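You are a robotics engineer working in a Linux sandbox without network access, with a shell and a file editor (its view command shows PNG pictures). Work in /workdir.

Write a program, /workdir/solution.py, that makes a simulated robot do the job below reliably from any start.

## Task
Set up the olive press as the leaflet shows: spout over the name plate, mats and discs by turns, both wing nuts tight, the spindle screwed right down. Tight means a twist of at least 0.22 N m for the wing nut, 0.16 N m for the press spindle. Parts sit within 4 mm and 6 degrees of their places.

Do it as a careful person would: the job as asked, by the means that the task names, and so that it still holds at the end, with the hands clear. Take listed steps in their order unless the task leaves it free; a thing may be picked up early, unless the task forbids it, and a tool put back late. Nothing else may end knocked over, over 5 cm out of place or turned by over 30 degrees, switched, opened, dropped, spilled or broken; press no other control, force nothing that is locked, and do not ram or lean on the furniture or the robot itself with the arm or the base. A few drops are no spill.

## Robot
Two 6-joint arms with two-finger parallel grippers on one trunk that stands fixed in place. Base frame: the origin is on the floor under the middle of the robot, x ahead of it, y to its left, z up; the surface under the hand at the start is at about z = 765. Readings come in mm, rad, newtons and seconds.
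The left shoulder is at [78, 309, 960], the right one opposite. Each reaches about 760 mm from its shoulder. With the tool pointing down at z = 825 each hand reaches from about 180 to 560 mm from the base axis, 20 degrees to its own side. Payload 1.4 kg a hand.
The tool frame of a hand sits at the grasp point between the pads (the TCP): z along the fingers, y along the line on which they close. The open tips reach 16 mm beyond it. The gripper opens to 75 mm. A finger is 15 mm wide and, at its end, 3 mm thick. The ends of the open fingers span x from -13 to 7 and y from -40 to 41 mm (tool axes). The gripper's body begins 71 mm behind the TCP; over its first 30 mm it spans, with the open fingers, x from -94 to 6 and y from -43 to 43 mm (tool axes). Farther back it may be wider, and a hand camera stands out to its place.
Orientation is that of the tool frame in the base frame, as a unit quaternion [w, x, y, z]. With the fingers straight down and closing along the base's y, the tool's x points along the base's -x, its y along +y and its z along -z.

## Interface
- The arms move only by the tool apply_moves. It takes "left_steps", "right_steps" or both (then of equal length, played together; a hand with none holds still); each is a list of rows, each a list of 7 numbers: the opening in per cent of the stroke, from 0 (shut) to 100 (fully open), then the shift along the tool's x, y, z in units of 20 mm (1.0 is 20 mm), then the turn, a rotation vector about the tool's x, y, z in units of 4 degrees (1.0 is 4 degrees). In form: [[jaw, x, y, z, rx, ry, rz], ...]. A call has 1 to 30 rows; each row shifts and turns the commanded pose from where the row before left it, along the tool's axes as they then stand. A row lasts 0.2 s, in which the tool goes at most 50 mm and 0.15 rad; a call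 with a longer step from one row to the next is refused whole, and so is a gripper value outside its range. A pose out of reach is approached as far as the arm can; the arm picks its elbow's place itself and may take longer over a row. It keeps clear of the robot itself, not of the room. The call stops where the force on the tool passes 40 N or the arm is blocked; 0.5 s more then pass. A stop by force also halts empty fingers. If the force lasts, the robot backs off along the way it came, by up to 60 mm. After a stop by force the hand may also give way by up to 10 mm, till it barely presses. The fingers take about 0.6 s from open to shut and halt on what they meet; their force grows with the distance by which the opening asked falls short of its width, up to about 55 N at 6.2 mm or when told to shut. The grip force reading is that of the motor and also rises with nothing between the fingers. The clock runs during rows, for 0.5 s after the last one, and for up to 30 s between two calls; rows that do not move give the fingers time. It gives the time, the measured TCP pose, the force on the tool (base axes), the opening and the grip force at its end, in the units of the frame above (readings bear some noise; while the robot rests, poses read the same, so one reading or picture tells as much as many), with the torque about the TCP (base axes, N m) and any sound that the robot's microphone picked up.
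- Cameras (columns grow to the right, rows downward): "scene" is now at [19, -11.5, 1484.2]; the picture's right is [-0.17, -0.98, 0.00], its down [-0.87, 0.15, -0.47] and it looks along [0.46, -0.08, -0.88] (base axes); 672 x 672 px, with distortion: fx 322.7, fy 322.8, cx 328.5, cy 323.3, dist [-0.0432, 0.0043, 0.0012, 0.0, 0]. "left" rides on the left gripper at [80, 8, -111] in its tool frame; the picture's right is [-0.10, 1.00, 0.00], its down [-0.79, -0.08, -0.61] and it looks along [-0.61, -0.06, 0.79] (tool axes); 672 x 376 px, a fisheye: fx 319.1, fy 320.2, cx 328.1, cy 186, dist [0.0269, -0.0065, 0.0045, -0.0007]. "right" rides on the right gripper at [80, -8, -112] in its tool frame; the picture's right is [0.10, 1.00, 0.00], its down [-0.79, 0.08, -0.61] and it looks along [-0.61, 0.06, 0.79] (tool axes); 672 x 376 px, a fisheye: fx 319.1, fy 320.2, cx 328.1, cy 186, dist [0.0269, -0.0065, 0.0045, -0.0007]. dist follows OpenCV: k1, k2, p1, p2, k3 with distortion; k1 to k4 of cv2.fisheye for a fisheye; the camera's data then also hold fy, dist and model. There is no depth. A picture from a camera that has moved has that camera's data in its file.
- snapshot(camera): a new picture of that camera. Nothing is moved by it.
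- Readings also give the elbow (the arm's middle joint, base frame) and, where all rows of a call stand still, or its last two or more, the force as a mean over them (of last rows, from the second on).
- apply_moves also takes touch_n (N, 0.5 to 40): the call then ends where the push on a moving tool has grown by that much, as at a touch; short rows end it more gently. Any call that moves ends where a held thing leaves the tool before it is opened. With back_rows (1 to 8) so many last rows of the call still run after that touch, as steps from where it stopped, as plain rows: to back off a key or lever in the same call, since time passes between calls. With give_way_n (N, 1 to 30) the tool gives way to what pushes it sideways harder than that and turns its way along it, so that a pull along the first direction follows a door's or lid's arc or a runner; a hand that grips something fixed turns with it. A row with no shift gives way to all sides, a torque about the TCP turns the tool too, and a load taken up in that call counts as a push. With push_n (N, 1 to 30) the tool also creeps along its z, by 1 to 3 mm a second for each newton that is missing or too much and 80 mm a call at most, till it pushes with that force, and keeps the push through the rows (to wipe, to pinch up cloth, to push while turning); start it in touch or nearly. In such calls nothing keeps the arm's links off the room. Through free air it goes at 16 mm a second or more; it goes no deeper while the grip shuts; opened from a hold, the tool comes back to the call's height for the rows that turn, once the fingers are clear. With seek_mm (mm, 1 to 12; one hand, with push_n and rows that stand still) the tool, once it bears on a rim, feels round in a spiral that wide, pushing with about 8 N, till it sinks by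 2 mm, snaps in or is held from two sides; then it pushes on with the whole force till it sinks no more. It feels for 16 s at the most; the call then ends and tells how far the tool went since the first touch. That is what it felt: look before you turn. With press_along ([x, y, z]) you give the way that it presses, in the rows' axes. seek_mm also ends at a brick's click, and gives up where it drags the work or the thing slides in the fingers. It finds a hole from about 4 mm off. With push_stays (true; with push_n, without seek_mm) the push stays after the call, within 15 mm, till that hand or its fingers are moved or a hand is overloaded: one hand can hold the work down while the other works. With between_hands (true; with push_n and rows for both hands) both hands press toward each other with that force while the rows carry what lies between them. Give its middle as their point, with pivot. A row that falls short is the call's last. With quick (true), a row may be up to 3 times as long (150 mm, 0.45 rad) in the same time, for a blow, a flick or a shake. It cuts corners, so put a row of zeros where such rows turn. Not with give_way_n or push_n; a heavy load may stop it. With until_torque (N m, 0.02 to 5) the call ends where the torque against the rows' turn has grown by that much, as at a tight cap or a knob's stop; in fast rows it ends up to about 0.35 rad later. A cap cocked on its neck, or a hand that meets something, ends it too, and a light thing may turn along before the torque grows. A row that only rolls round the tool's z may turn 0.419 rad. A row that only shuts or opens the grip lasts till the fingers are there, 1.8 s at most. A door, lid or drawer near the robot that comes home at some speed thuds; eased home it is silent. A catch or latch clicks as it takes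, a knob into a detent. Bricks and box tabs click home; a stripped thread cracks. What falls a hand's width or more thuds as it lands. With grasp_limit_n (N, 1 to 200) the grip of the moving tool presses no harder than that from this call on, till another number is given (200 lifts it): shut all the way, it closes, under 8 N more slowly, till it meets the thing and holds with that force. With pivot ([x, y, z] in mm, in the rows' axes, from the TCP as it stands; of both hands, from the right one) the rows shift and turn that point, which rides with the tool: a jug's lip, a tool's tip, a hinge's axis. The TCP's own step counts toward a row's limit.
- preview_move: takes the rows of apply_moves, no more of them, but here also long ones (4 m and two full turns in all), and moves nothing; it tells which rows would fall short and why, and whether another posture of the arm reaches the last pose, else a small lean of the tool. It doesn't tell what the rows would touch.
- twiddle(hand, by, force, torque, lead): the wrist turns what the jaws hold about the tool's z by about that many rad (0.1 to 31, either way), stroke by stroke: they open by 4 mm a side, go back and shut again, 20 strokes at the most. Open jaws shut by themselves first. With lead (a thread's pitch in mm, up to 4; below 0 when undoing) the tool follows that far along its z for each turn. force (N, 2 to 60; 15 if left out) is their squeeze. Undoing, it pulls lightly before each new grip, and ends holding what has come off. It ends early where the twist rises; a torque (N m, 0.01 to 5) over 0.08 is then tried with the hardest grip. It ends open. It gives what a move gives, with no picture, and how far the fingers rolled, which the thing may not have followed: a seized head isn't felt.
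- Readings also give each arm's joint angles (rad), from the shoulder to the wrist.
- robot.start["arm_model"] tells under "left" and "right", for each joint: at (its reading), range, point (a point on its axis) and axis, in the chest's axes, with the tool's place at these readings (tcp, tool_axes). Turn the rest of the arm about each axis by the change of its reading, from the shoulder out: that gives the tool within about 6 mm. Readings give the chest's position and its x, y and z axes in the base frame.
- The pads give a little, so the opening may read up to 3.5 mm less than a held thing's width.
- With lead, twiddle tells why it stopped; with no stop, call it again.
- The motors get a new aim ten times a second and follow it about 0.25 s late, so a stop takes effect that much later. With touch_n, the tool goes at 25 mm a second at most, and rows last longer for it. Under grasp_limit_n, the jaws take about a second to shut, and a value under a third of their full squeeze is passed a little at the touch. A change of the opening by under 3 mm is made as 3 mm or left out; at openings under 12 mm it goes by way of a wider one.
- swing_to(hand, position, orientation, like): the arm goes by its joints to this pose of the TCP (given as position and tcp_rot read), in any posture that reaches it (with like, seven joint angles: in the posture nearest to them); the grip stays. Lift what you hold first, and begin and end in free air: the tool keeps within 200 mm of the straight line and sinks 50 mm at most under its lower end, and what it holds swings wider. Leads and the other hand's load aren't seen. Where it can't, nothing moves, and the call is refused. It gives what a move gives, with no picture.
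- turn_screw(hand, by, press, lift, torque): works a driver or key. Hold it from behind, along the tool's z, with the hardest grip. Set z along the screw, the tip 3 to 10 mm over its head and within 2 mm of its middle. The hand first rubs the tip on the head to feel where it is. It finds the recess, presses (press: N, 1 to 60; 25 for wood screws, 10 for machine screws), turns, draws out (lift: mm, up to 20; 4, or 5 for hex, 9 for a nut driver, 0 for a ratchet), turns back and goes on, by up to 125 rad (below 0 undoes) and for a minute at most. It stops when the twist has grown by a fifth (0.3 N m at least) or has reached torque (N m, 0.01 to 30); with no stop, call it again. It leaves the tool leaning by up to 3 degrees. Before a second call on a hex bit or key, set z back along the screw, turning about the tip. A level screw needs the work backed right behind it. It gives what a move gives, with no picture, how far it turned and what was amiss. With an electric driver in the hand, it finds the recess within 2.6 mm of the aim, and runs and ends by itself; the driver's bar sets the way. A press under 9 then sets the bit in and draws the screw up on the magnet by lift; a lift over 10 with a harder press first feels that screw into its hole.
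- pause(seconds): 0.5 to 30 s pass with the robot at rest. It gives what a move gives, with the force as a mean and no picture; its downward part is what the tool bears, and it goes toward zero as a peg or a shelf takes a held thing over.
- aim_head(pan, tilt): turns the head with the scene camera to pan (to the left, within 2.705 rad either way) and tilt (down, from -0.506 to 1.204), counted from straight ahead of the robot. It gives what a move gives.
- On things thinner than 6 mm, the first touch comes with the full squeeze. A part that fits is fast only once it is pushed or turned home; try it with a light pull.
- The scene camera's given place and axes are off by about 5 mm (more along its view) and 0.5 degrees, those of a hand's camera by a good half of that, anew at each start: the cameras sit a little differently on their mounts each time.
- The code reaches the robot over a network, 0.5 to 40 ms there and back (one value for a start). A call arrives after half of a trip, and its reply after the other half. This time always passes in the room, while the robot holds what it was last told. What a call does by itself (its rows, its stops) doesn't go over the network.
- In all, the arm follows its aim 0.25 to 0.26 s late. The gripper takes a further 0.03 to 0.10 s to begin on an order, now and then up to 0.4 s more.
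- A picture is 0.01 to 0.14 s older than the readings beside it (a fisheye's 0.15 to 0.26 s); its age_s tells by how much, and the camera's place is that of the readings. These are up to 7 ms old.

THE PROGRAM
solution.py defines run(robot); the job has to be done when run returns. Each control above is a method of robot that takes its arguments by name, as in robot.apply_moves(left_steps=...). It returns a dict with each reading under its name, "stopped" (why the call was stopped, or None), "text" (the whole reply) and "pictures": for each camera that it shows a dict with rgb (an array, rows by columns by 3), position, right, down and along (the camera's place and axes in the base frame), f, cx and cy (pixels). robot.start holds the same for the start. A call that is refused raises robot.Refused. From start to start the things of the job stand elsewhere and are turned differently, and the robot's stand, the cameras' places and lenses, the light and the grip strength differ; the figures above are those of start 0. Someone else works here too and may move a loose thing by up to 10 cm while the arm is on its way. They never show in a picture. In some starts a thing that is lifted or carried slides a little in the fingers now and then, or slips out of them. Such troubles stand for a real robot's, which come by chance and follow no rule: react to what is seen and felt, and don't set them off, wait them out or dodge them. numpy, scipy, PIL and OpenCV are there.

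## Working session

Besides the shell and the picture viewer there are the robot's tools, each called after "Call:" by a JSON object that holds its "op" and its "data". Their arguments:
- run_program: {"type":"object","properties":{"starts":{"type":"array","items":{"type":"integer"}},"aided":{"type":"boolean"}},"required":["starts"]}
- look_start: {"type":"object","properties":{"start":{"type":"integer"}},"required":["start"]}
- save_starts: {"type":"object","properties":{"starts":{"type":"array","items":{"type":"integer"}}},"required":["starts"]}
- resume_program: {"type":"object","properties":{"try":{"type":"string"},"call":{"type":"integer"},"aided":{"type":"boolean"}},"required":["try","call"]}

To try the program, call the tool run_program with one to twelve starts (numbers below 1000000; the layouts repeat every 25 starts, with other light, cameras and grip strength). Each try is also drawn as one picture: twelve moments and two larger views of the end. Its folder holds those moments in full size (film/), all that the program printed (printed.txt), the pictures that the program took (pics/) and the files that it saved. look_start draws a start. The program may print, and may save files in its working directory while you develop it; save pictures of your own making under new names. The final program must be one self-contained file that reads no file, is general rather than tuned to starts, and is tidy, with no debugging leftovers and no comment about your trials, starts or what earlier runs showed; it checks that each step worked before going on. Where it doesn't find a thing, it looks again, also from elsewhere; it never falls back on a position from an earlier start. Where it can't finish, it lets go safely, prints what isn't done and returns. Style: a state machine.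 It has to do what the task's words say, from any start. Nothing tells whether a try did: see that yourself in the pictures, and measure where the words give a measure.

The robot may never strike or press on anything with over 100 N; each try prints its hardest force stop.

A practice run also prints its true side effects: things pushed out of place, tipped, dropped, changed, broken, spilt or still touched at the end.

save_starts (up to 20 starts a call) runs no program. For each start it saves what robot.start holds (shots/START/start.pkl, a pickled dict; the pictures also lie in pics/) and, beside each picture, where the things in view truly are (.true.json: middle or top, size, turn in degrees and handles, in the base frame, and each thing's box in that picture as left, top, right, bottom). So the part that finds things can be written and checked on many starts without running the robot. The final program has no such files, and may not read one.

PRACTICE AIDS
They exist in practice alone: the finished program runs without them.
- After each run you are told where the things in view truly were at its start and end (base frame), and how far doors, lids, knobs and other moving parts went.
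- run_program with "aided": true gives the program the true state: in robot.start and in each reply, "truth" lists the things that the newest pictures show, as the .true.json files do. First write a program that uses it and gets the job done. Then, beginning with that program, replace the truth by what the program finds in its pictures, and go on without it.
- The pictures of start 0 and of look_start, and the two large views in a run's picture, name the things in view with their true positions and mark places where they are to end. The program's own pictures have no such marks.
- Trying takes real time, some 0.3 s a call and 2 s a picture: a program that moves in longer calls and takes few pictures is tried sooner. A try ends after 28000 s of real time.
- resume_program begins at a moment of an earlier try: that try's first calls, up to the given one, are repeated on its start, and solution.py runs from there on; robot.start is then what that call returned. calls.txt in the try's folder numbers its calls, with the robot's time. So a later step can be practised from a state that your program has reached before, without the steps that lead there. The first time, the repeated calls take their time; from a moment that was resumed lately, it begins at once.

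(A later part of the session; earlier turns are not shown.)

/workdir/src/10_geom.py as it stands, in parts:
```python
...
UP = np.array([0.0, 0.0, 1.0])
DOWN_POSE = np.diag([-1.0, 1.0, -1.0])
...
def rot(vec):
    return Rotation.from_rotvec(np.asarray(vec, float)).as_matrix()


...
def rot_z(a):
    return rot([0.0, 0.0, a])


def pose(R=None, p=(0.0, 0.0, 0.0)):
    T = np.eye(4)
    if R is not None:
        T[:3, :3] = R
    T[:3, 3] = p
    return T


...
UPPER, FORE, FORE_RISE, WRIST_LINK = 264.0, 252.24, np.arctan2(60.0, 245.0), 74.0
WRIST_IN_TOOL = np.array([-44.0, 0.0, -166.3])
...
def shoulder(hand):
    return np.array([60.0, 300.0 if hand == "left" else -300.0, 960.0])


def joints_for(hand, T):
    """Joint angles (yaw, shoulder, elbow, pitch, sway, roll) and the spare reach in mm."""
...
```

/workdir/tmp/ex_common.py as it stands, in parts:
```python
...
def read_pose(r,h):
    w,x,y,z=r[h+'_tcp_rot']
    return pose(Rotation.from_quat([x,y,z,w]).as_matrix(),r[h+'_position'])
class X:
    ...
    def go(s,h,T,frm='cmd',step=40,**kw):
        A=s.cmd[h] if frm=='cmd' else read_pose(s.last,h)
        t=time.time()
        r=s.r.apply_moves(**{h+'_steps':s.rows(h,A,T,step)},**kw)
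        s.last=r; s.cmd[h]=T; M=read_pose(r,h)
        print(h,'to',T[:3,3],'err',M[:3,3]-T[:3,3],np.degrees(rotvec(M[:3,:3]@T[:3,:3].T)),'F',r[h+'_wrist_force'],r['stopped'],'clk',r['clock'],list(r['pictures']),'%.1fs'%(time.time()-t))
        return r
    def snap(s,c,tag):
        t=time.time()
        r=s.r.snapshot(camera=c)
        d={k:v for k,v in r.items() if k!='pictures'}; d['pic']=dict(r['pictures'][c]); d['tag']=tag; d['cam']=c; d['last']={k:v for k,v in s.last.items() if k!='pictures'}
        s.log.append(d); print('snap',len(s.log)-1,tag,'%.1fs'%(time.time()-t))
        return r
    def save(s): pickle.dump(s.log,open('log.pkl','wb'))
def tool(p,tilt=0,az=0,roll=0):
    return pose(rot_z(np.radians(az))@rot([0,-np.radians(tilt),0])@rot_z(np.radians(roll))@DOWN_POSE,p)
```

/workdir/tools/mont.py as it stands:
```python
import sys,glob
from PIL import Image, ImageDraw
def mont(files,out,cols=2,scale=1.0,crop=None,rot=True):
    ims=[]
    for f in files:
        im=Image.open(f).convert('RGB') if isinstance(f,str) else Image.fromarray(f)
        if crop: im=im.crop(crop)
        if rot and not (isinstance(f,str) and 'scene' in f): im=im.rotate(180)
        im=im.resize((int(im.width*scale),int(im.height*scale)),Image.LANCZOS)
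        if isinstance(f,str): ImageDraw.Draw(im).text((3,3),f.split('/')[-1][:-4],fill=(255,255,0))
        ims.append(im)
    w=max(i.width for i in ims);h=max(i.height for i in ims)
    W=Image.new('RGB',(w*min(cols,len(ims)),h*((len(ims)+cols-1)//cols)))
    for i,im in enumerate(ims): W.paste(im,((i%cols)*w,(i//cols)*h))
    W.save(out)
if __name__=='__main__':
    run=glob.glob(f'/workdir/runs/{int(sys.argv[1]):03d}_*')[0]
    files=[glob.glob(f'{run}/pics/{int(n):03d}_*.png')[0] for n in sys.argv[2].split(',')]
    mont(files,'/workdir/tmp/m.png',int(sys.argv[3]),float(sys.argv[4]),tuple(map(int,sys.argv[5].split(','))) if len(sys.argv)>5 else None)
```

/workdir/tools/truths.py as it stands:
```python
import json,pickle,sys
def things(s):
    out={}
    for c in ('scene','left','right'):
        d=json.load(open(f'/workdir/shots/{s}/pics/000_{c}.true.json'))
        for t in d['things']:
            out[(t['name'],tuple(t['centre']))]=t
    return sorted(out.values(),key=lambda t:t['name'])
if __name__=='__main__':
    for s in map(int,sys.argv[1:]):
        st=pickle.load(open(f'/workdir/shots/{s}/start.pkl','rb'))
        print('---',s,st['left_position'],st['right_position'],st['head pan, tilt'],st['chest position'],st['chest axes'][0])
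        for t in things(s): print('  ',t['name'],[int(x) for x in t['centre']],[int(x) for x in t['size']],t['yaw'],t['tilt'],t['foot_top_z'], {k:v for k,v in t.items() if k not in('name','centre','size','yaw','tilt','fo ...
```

View /workdir/tmp/m1.png

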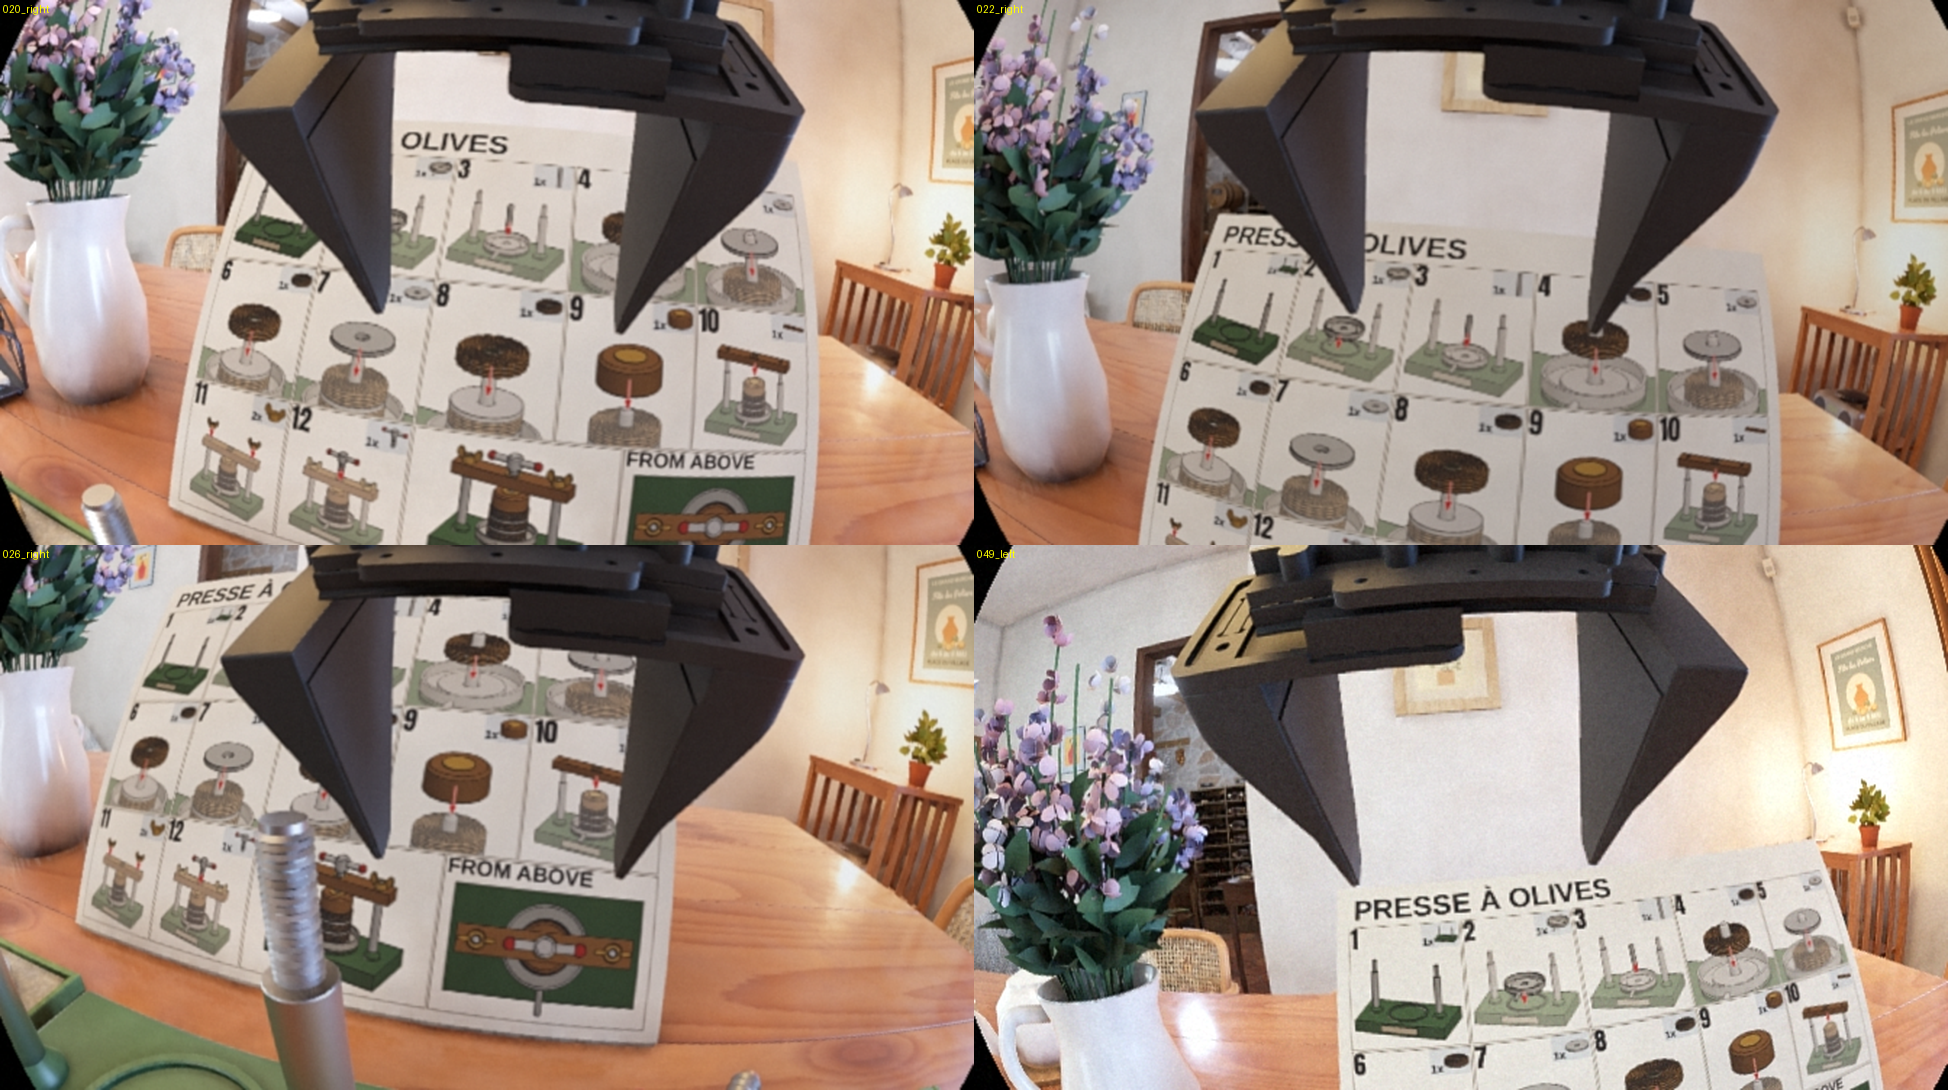

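View /workdir/tmp/m2.png

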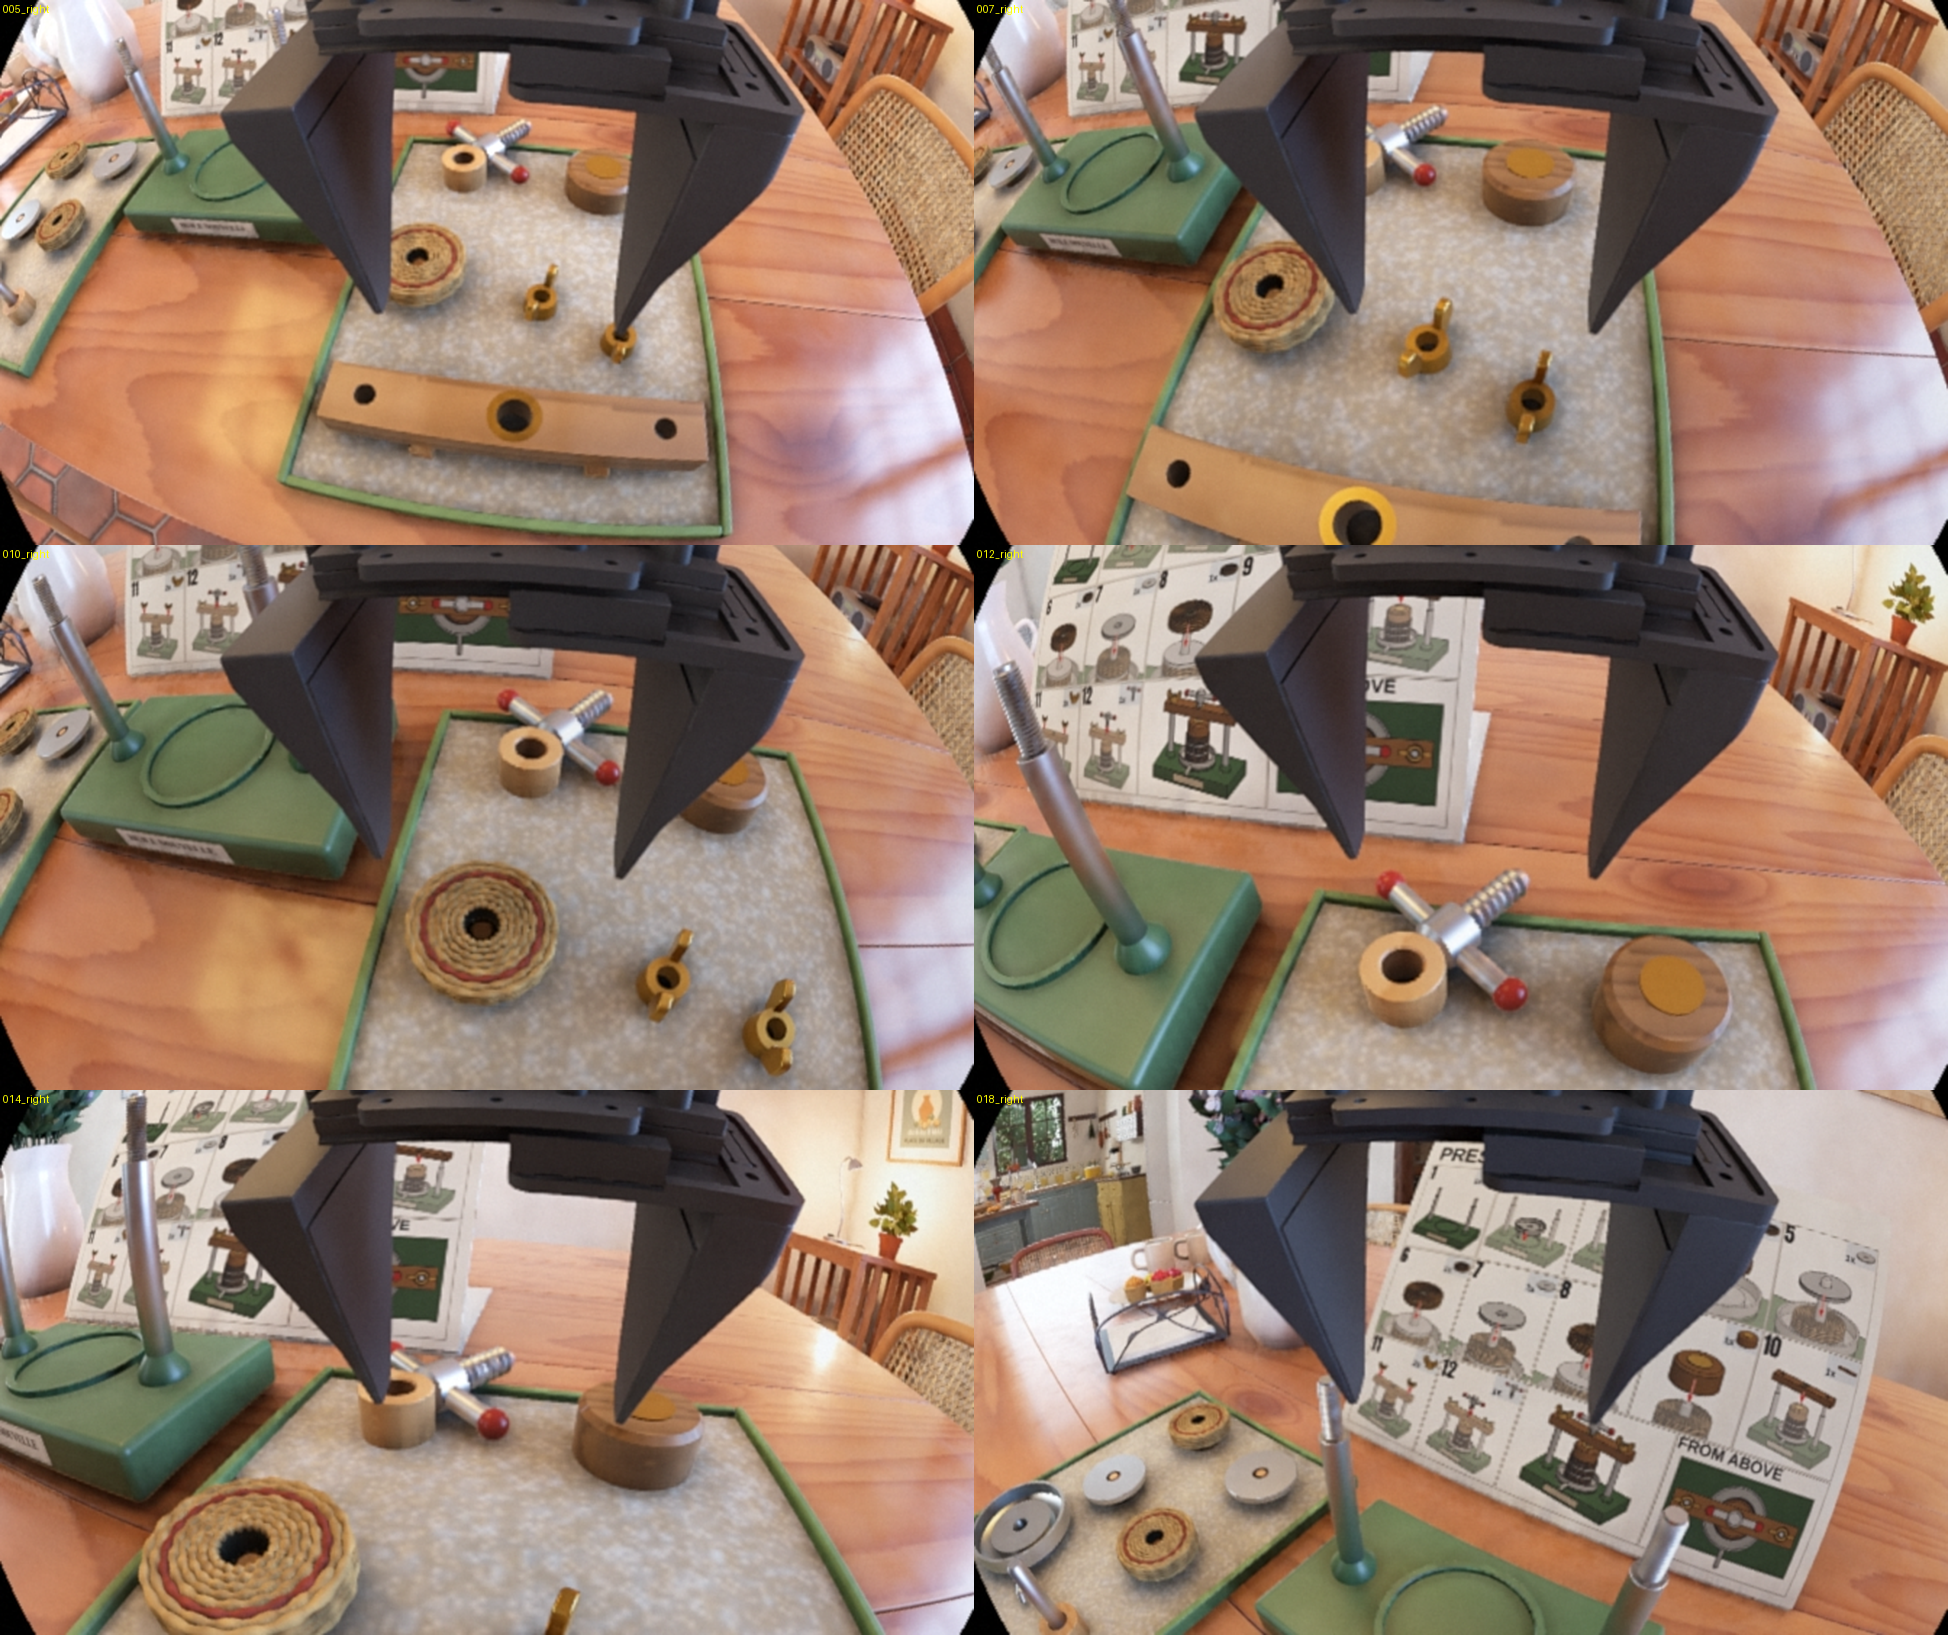

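View /workdir/tmp/m.png

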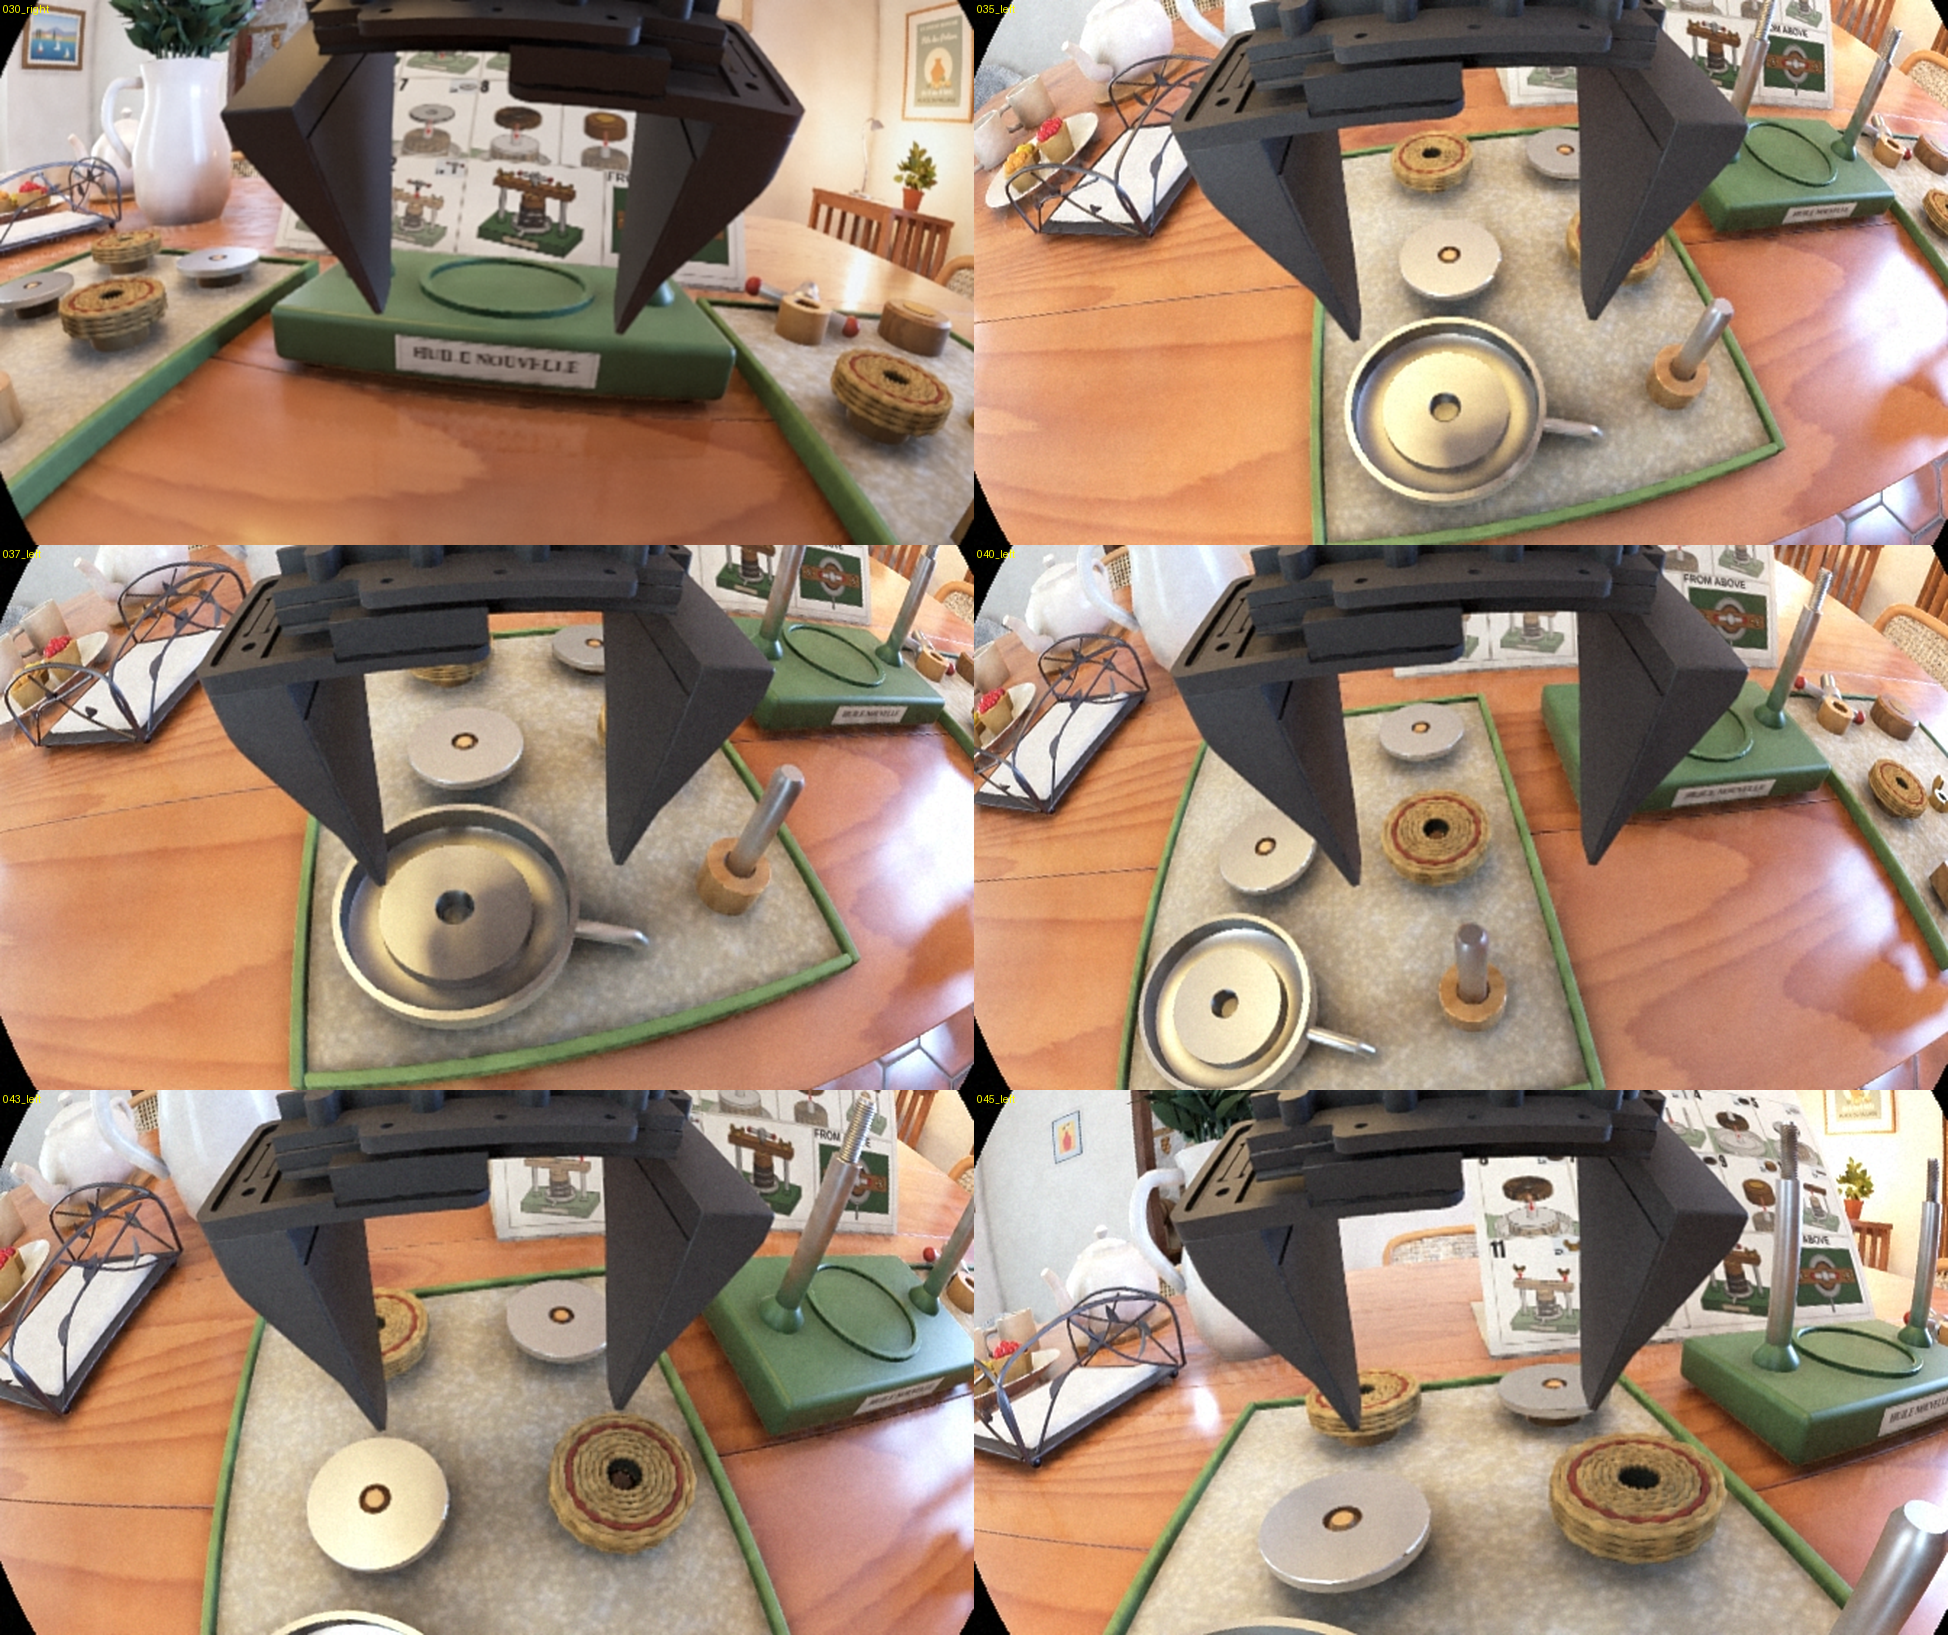

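```bash
cd /workdir
cat src/10_geom.py tmp/ex_common.py > solution.py; cat >> solution.py <<'E'
def tr(r,n): return [(t['centre'],t['yaw'],t['tilt']) for t in r['truth'] if t['name']==n]
def run(robot):
    x=X(robot)
    x.jaw['right']=0
    x.go('right',tool([420,-100,980],25))
    x.go('right',tool([530,-60,960],32,10))
    x.go('right',tool([595,-60,850],32,10)); x.snap('right','a')
    x.go('right',tool([595,-60,800],32,10),step=10); x.snap('right','b')
    for i in range(1,14):
        r=x.go('right',tool([595-i*5,-60,800],32,10),step=5); print(tr(r,'olive press base'))
        if r['stopped'] or abs(r['right_wrist_force'][0])>32: break
    x.snap('right','c')
    if not r['stopped'] and i==13:
        r=x.go('right',tool([420,-60,800],32,10),step=5); print(tr(r,'olive press base'))
    x.snap('right','c')
    T=read_pose(x.last,'right');x.cmd['right']=T.copy(); T[0,3]+=25
    x.go('right',T); T=T.copy();T[2,3]+=170; x.go('right',T)
    x.snap('right','c')
    x.save()
E
```

```text
(no output)
```

Call:
{"op": "run_program", "data": {"starts": [0], "aided": true}}

```text
start 0: the program ran to its end; ended at 23 s after 25 calls; force stops 0; side effects: none; picture: runs/005_start0/film.png
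truly, at the start (base frame, mm): olive press base middle [511.0, -60.0, 846.0], turned -90.0 degrees; oil pan middle [345.0, 235.0, 783.0], turned -18.0 degrees; centre pin middle [346.0, 129.0, 809.0], turned -88.0 degrees; steel disc middle [536.0, 140.0, 787.0], turned -88.0 degrees; filled olive mat middle [436.0, 136.0, 791.0], turned -88.0 degrees; steel disc middle [443.0, 237.0, 787.0], turned -88.0 degrees; filled olive mat middle [538.0, 240.0, 791.0], turned -88.0 degrees; filled olive mat middle [426.0, -238.0, 791.0], turned -91.0 degrees; cross beam middle [330.0, -306.0, 791.0], turned -91.0 degrees; pressing block middle [529.0, -357.0, 786.0], turned -91.0 degrees; wing nut middle [415.0, -316.0, 784.0], turned -21.0 degrees; wing nut middle [392.0, -364.0, 784.0], turned 168.0 degrees; press spindle middle [571.0, -277.0, 786.0], turned -128.0 degrees; press part tray middle [430.0, -308.0, 780.0], turned -91.0 degrees; press part tray middle [439.0, 202.0, 778.0], turned -88.0 degrees; wire napkin holder middle [630.0, 545.0, 811.0], turned 166.0 degrees
truly, at the end (base frame, mm): olive press base middle [511.0, -60.0, 846.0], turned -90.0 degrees; oil pan middle [345.0, 235.0, 783.0], turned -18.0 degrees; centre pin middle [346.0, 129.0, 809.0], turned -88.0 degrees; steel disc middle [536.0, 140.0, 787.0], turned -88.0 degrees; filled olive mat middle [436.0, 136.0, 791.0], turned -88.0 degrees; steel disc middle [443.0, 237.0, 787.0], turned -88.0 degrees; filled olive mat middle [538.0, 240.0, 791.0], turned -88.0 degrees; filled olive mat middle [426.0, -238.0, 791.0], turned -91.0 degrees; cross beam middle [330.0, -306.0, 791.0], turned -91.0 degrees; pressing block middle [529.0, -357.0, 786.0], turned -91.0 degrees; wing nut middle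 [415.0, -316.0, 784.0], turned -21.0 degrees; wing nut middle [392.0, -364.0, 784.0], turned 168.0 degrees; press spindle middle [571.0, -277.0, 786.0], turned -128.0 degrees; olive press leaflet middle [738.0, -52.0, 898.0], turned -91.0 degrees; press part tray middle [430.0, -308.0, 780.0], turned -91.0 degrees; press part tray middle [439.0, 202.0, 778.0], turned -88.0 degrees
. -60. 850.] err [-0.5 -0.3  2.2] [-0.41 -0.07 -0.22] F [-8.6, -3.8, -1.5] None clk 3.8 [] 0.8s
snap 0 a 1.1s
right to [595. -60. 800.] err [2.1 0.4 5.3] [-0.14 -0.66 -0.15] F [1.9, 0.8, 0.3] None clk 5.6 [] 0.9s
snap 1 b 1.0s
right to [590. -60. 800.] err [-2.1 -2.  -7.3] [-0.88  0.7  -0.08] F [6.8, 2.8, -1.7] None clk 6.4 [] 0.4s
[([511.0, -60.0, 846.0], -90.0, 0)]
right to [585. -60. 800.] err [ 0.  -2.1 -3.6] [-0.5   0.14  0.01] F [3.8, 2.9, 0.1] None clk 7.3 [] 0.5s
[([511.0, -60.0, 846.0], -90.0, 0)]
right to [580. -60. 800.] err [ 1.3 -2.3 -3.6] [-0.49  0.04  0.01] F [4.6, 1.7, -0.2] None clk 8.0 [] 0.5s
[([511.0, -60.0, 846.0], -90.0, 0)]
right to [575. -60. 800.] err [ 5.6 -1.9 -1.9] [-0.17 -0.66 -0.04] F [8.0, 4.7, -0.4] None clk 8.8 [] 0.6s
[([511.0, -60.0, 846.0], -90.0, 0)]
right to [570. -60. 800.] err [ 8.9 -1.5  0.3] [ 0.22 -1.58 -0.31] F [9.9, 3.4, -1.8] None clk 9.5 [] 0.6s
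[([511.0, -60.0, 846.0], -90.0, 0)]
right to [565. -60. 800.] err [11.8 -1.3  1.7] [ 0.28 -2.19 -0.3 ] F [4.3, 0.0, -0.2] None clk 10.4 [] 0.9s
[([511.0, -60.0, 846.0], -90.0, 0)]
right to [560. -60. 800.] err [15.  -1.1  4.3] [ 0.63 -3.   -0.46] F [6.0, 0.6, 0.9] None clk 11.2 [] 0.7s
[([511.0, -60.0, 846.0], -90.0, 0)]
right to [555. -60. 800.] err [17.6 -1.3  6.5] [ 0.75 -3.57 -0.68] F [4.0, 0.8, 1.9] None clk 11.9 [] 1.0s
[([511.0, -60.0, 846.0], -90.0, 0)]
right to [550. -60. 800.] err [21.2 -0.9  8.4] [ 0.89 -4.54 -0.9 ] F [6.3, 0.2, -0.2] None clk 12.8 [] 0.9s
[([511.0, -60.0, 846.0], -90.0, 0)]
right to [545. -60. 800.] err [24.5 -0.9 10. ] [ 0.97 -5.01 -1.01] F [5.6, 0.9, 0.4] None clk 13.6 [] 0.7s
[([511.0, -60.0, 846.0], -90.0, 0)]
right to [540. -60. 800.] err [23.3  0.9 13.4] [ 1.11 -5.36 -0.97] F [-0.8, -2.0, 3.5] None clk 14.3 [] 0.7s
[([511.0, -60.0, 846.0], -90.0, 0)]
right to [535. -60. 800.] err [21.4  1.8 14. ] [ 0.83 -5.02 -0.93] F [3.2, 2.2, 0.8] None clk 15.2 [] 0.9s
[([511.0, -60.0, 846.0], -90.0, 0)]
right to [530. -60. 800.] err [24.9  2.1 14. ] [ 1.27 -5.56 -1.06] F [6.7, 0.1, 0.8] None clk 15.9 [] 0.7s
[([511.0, -60.0, 846.0], -90.0, 0)]
snap 2 c 0.7s
right to [420. -60. 800.] err [ 8.2 -0.9  2.4] [-0.15 -2.34 -0.43] F [1.4, 0.3, -1.3] None clk 21.1 [] 4.2s
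[([511.0, -60.0, 846.0], -90.0, 0)]
snap 3 c 1.1s
right to [453.2 -60.9 802.4] err [-15.4  -0.4  -4.9] [-0.27  2.97  0.82] F [-5.8, -2.1, 1.9] None clk 21.9 [] 0.5s
right to [453.2 -60.9 972.4] err [-2.1  2.6 -7.5] [-0.02  2.51  0.53] F [2.4, 2.4, 0.6] None clk 23.4 [] 1.0s
snap 4 c 0.7s
```

```bash
cd /workdir; ls runs/005_start0/pics | tr '\n' ' '; python3 tools/mont.py 5 6,20,22 3 0.9; python3 -c "
import pickle
for d in pickle.load(open('runs/005_start0/log.pkl','rb')): print(d['last']['right_joint angles'],d['last']['right_wrist_force'],d['last']['right_ft_torque'])"
```

```text
000_left.json 000_left.png 000_right.json 000_right.png 000_scene.json 000_scene.png 004_right.json 004_right.png 007_right.json 007_right.png 022_right.json 022_right.png 025_right.json 025_right.png 028_right.json 028_right.png [0.447, 1.037, 0.0, 0.831, 0.733, 1.721, 0.232] [-8.6, -3.8, -1.5] [-0.03, 0.05, -0.03]
[0.447, 1.079, 0.0, 0.942, 0.571, 1.721, 0.232] [1.9, 0.8, 0.3] [-0.05, 0.04, -0.05]
[0.494, 0.829, 0.0, 1.415, 0.265, 1.772, 0.274] [6.7, 0.1, 0.8] [-0.03, 0.04, 0.04]
[0.639, 0.532, 0.0, 1.963, 0.103, 1.836, 0.394] [1.4, 0.3, -1.3] [-0.02, -0.11, -0.02]
[0.6, 0.41, 0.0, 1.435, 0.784, 1.791, 0.365] [2.4, 2.4, 0.6] [0.04, -0.05, 0.02]Traceback (most recent call last):
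  File "/workdir/tools/mont.py", line 18, in <module>
    files=[glob.glob(f'{run}/pics/{int(n):03d}_*.png')[0] for n in sys.argv[2].split(',')]
           ~~~~~~~~~~~~~~~~~~~~~~~~~~~~~~~~~~~~~~~~~~~^^^
IndexError: list index out of range
```

View /workdir/tmp/m.png

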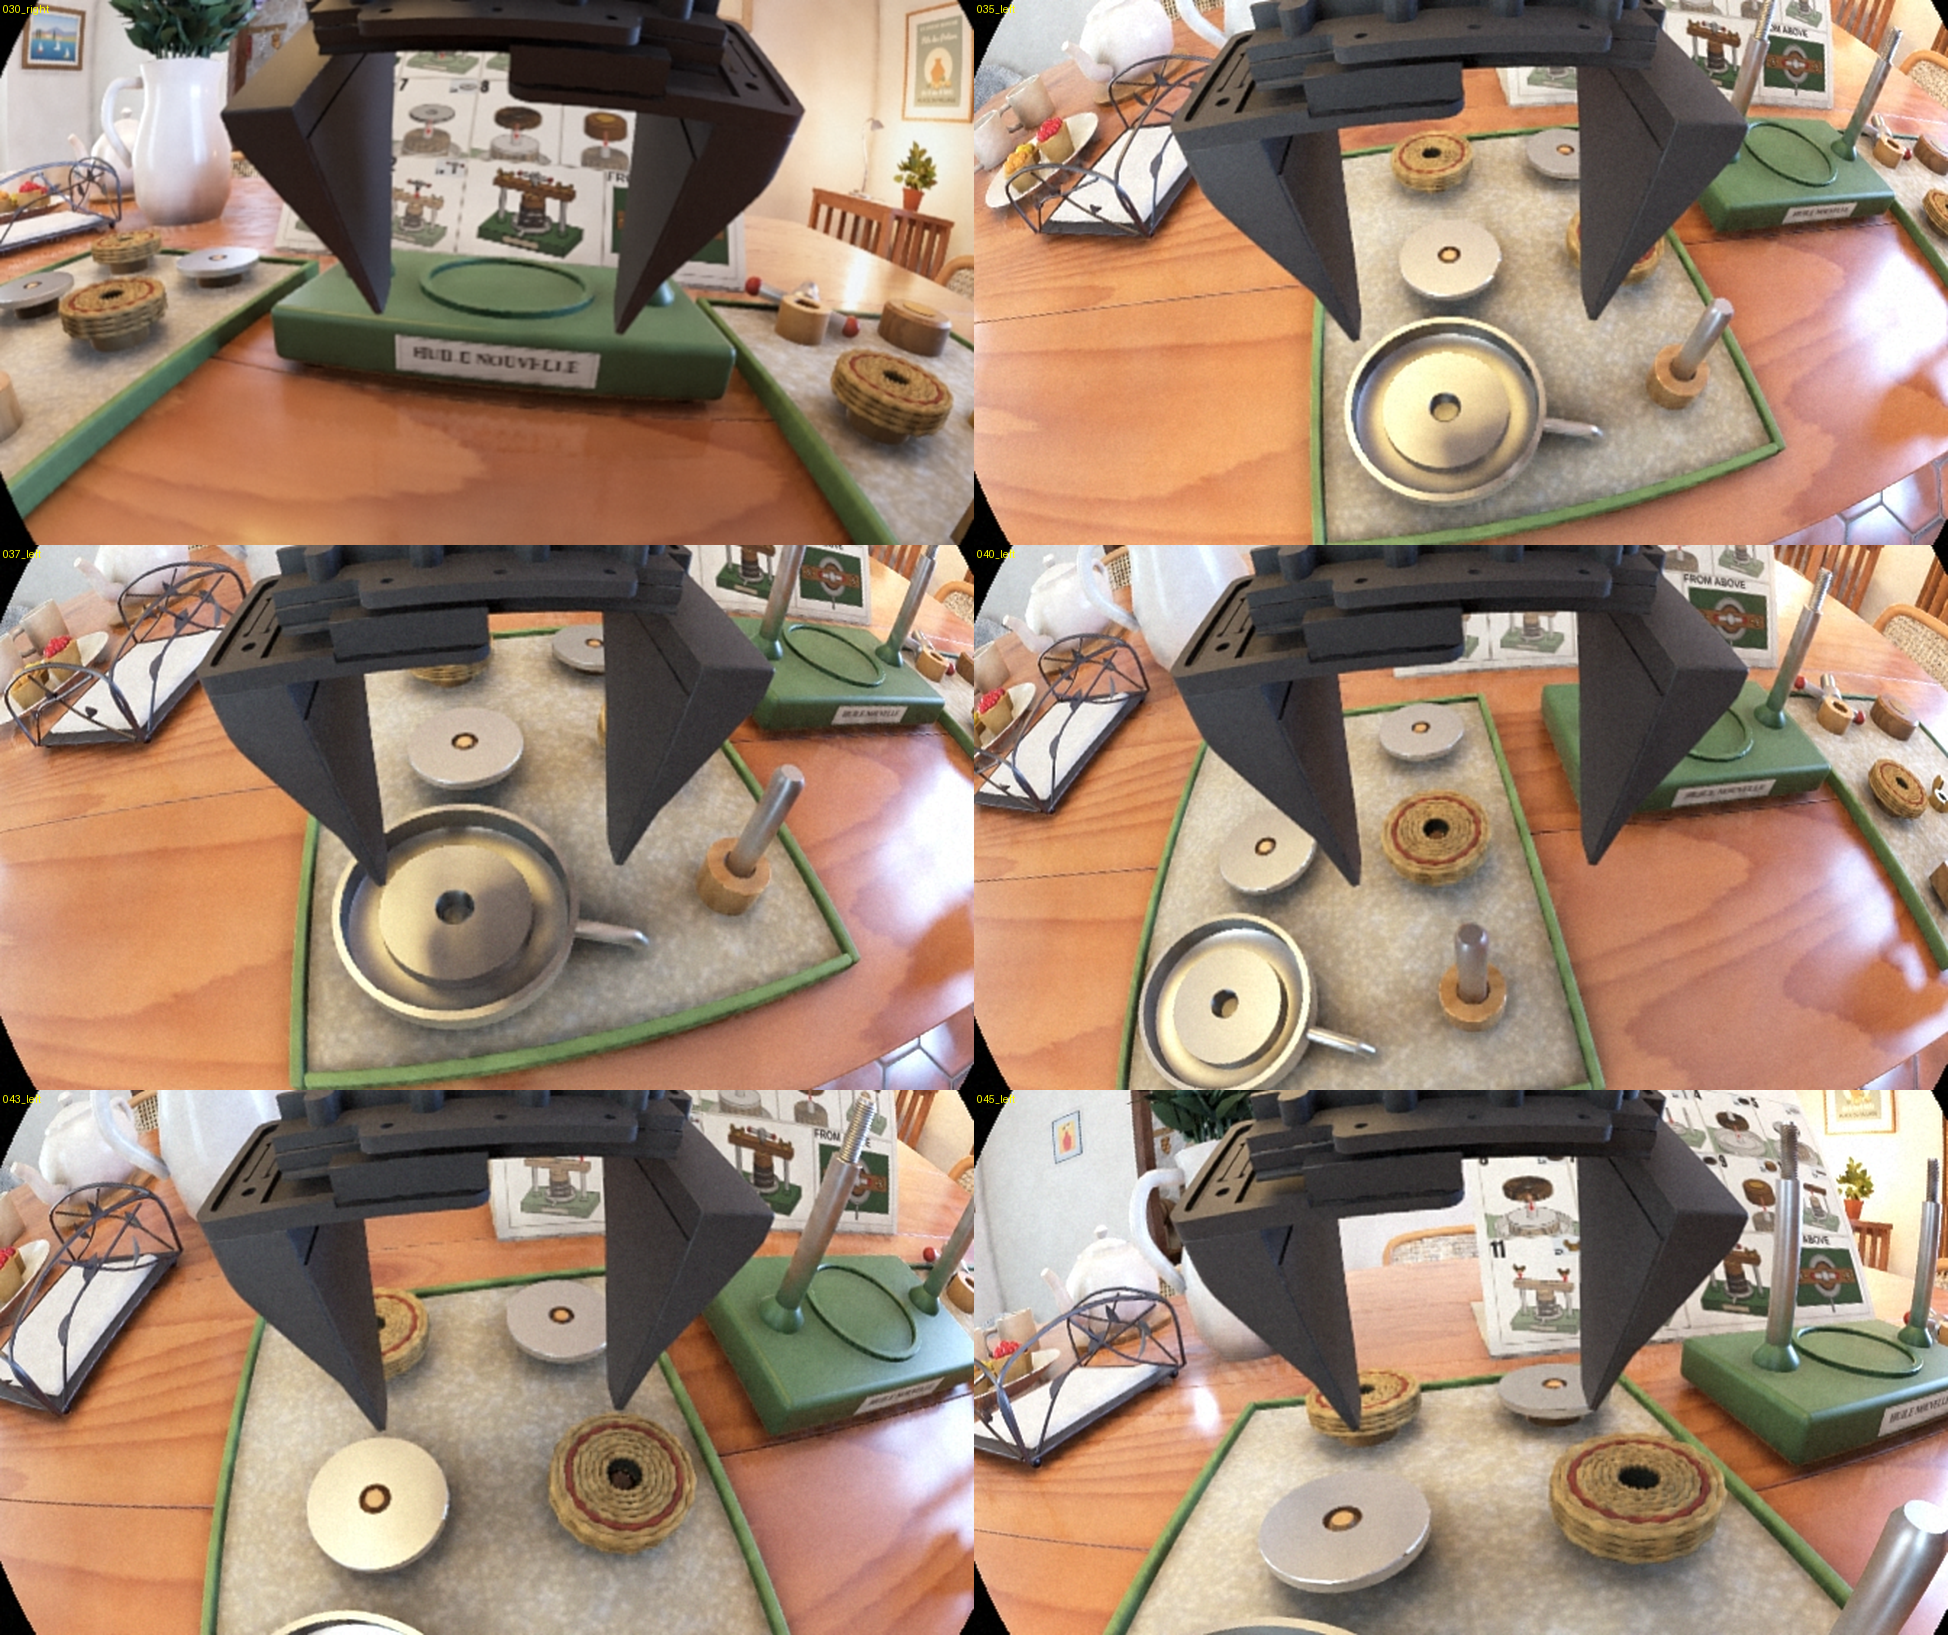

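```bash
cd /workdir; sed -i "s|^if __name__=='__main__':|if __name__=='__main__':\n    import os\n    if os.path.exists('/workdir/tmp/m.png'): os.remove('/workdir/tmp/m.png')|" tools/mont.py
cat >> src/10_geom.py <<'E'


def arm_frames(hand, q):
    """The tool's pose for these joint angles, and each joint's point and axis."""
    R = rot_z(q[0])
    side = R[:, 1]
    p0 = shoulder(hand)
    p1 = p0 + 20.0 * R[:, 0]
    p2 = p1 + R @ [UPPER * np.sin(q[1]), 0.0, UPPER * np.cos(q[1])]
    rise = FORE_RISE - q[1] - q[2] + np.pi / 2
    p3 = p2 + R @ [FORE * np.cos(rise), 0.0, FORE * np.sin(rise)]
    R = R @ rot([0.0, q[1] + q[2] + q[3] - np.pi, 0.0])
    wrist = p3 - WRIST_LINK * R[:, 2]
    sway_axis = R[:, 0]
    R = R @ rot([q[4], 0.0, 0.0])
    roll_axis = R[:, 2]
    R = R @ rot_z(q[5]) @ DOWN_POSE
    points = np.array([p0, p1, p2, p3, wrist, wrist])
    axes = np.array([UP, side, side, side, sway_axis, roll_axis])
    return pose(R, wrist - R @ WRIST_IN_TOOL), points, axes


def jacobian(hand, q, at=None):
    T, points, axes = arm_frames(hand, q)
    at = T[:3, 3] if at is None else at
    return np.vstack([np.cross(axes, at - points).T, axes.T])
E
cat src/10_geom.py tmp/ex_common.py > solution.py; cat >> solution.py <<'E'
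def tr(r,n): return [(t['centre'],t['yaw'],t['tilt']) for t in r['truth'] if t['name']==n]
K=np.array([80,80,80,10,10,10.])*1000
def run(robot):
    x=X(robot); h='right'
    x.jaw['right']=0
    x.go('right',tool([420,-100,980],25))
    x.go('right',tool([530,-60,960],32,10))
    x.go('right',tool([595,-60,850],30,10))
    x.go('right',tool([595,-60,800],27,10),step=10)
    x.go('right',tool([580,-60,791],25,10),step=10); x.snap('right','b')
    px=578
    for F in range(3,37,3):
        T=tool([px,-60,788],25,10); q,_=joints_for(h,T)
        qc=q+jacobian(h,q).T@np.array([-F,0,0,0,0,0])/K
        r=x.go('right',arm_frames(h,qc)[0],step=5)
        M=read_pose(r,h); qm=joints_for(h,M)[0]
        print('  F',F,M[:3,3],tr(r,'olive press base'),'dq',np.degrees(qc-qm), np.linalg.solve(jacobian(h,qm).T,(qc-qm)*K))
        if r['stopped'] or M[0,3]<555: break
    x.snap('right','c')
    if M[0,3]<555:
      for px in range(560,420,-20):
        T=tool([px,-60,788],25,10); q,_=joints_for(h,T)
        qc=q+jacobian(h,q).T@np.array([-F,0,0,0,0,0])/K
        r=x.go('right',arm_frames(h,qc)[0],step=5)
        M=read_pose(r,h); qm=joints_for(h,M)[0]
        print('  F',F,M[:3,3],tr(r,'olive press base'),'dq',np.degrees(qc-qm), np.linalg.solve(jacobian(h,qm).T,(qc-qm)*K))
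        if r['stopped']: break
    x.snap('right','c')
    T=read_pose(x.last,'right'); x.go(h,T);T=T.copy(); T[0,3]+=15
    x.go('right',T); T=T.copy();T[2,3]+=100; x.go('right',T)
    x.snap('right','c')
    x.save()
E
```

```text
(no output)
```

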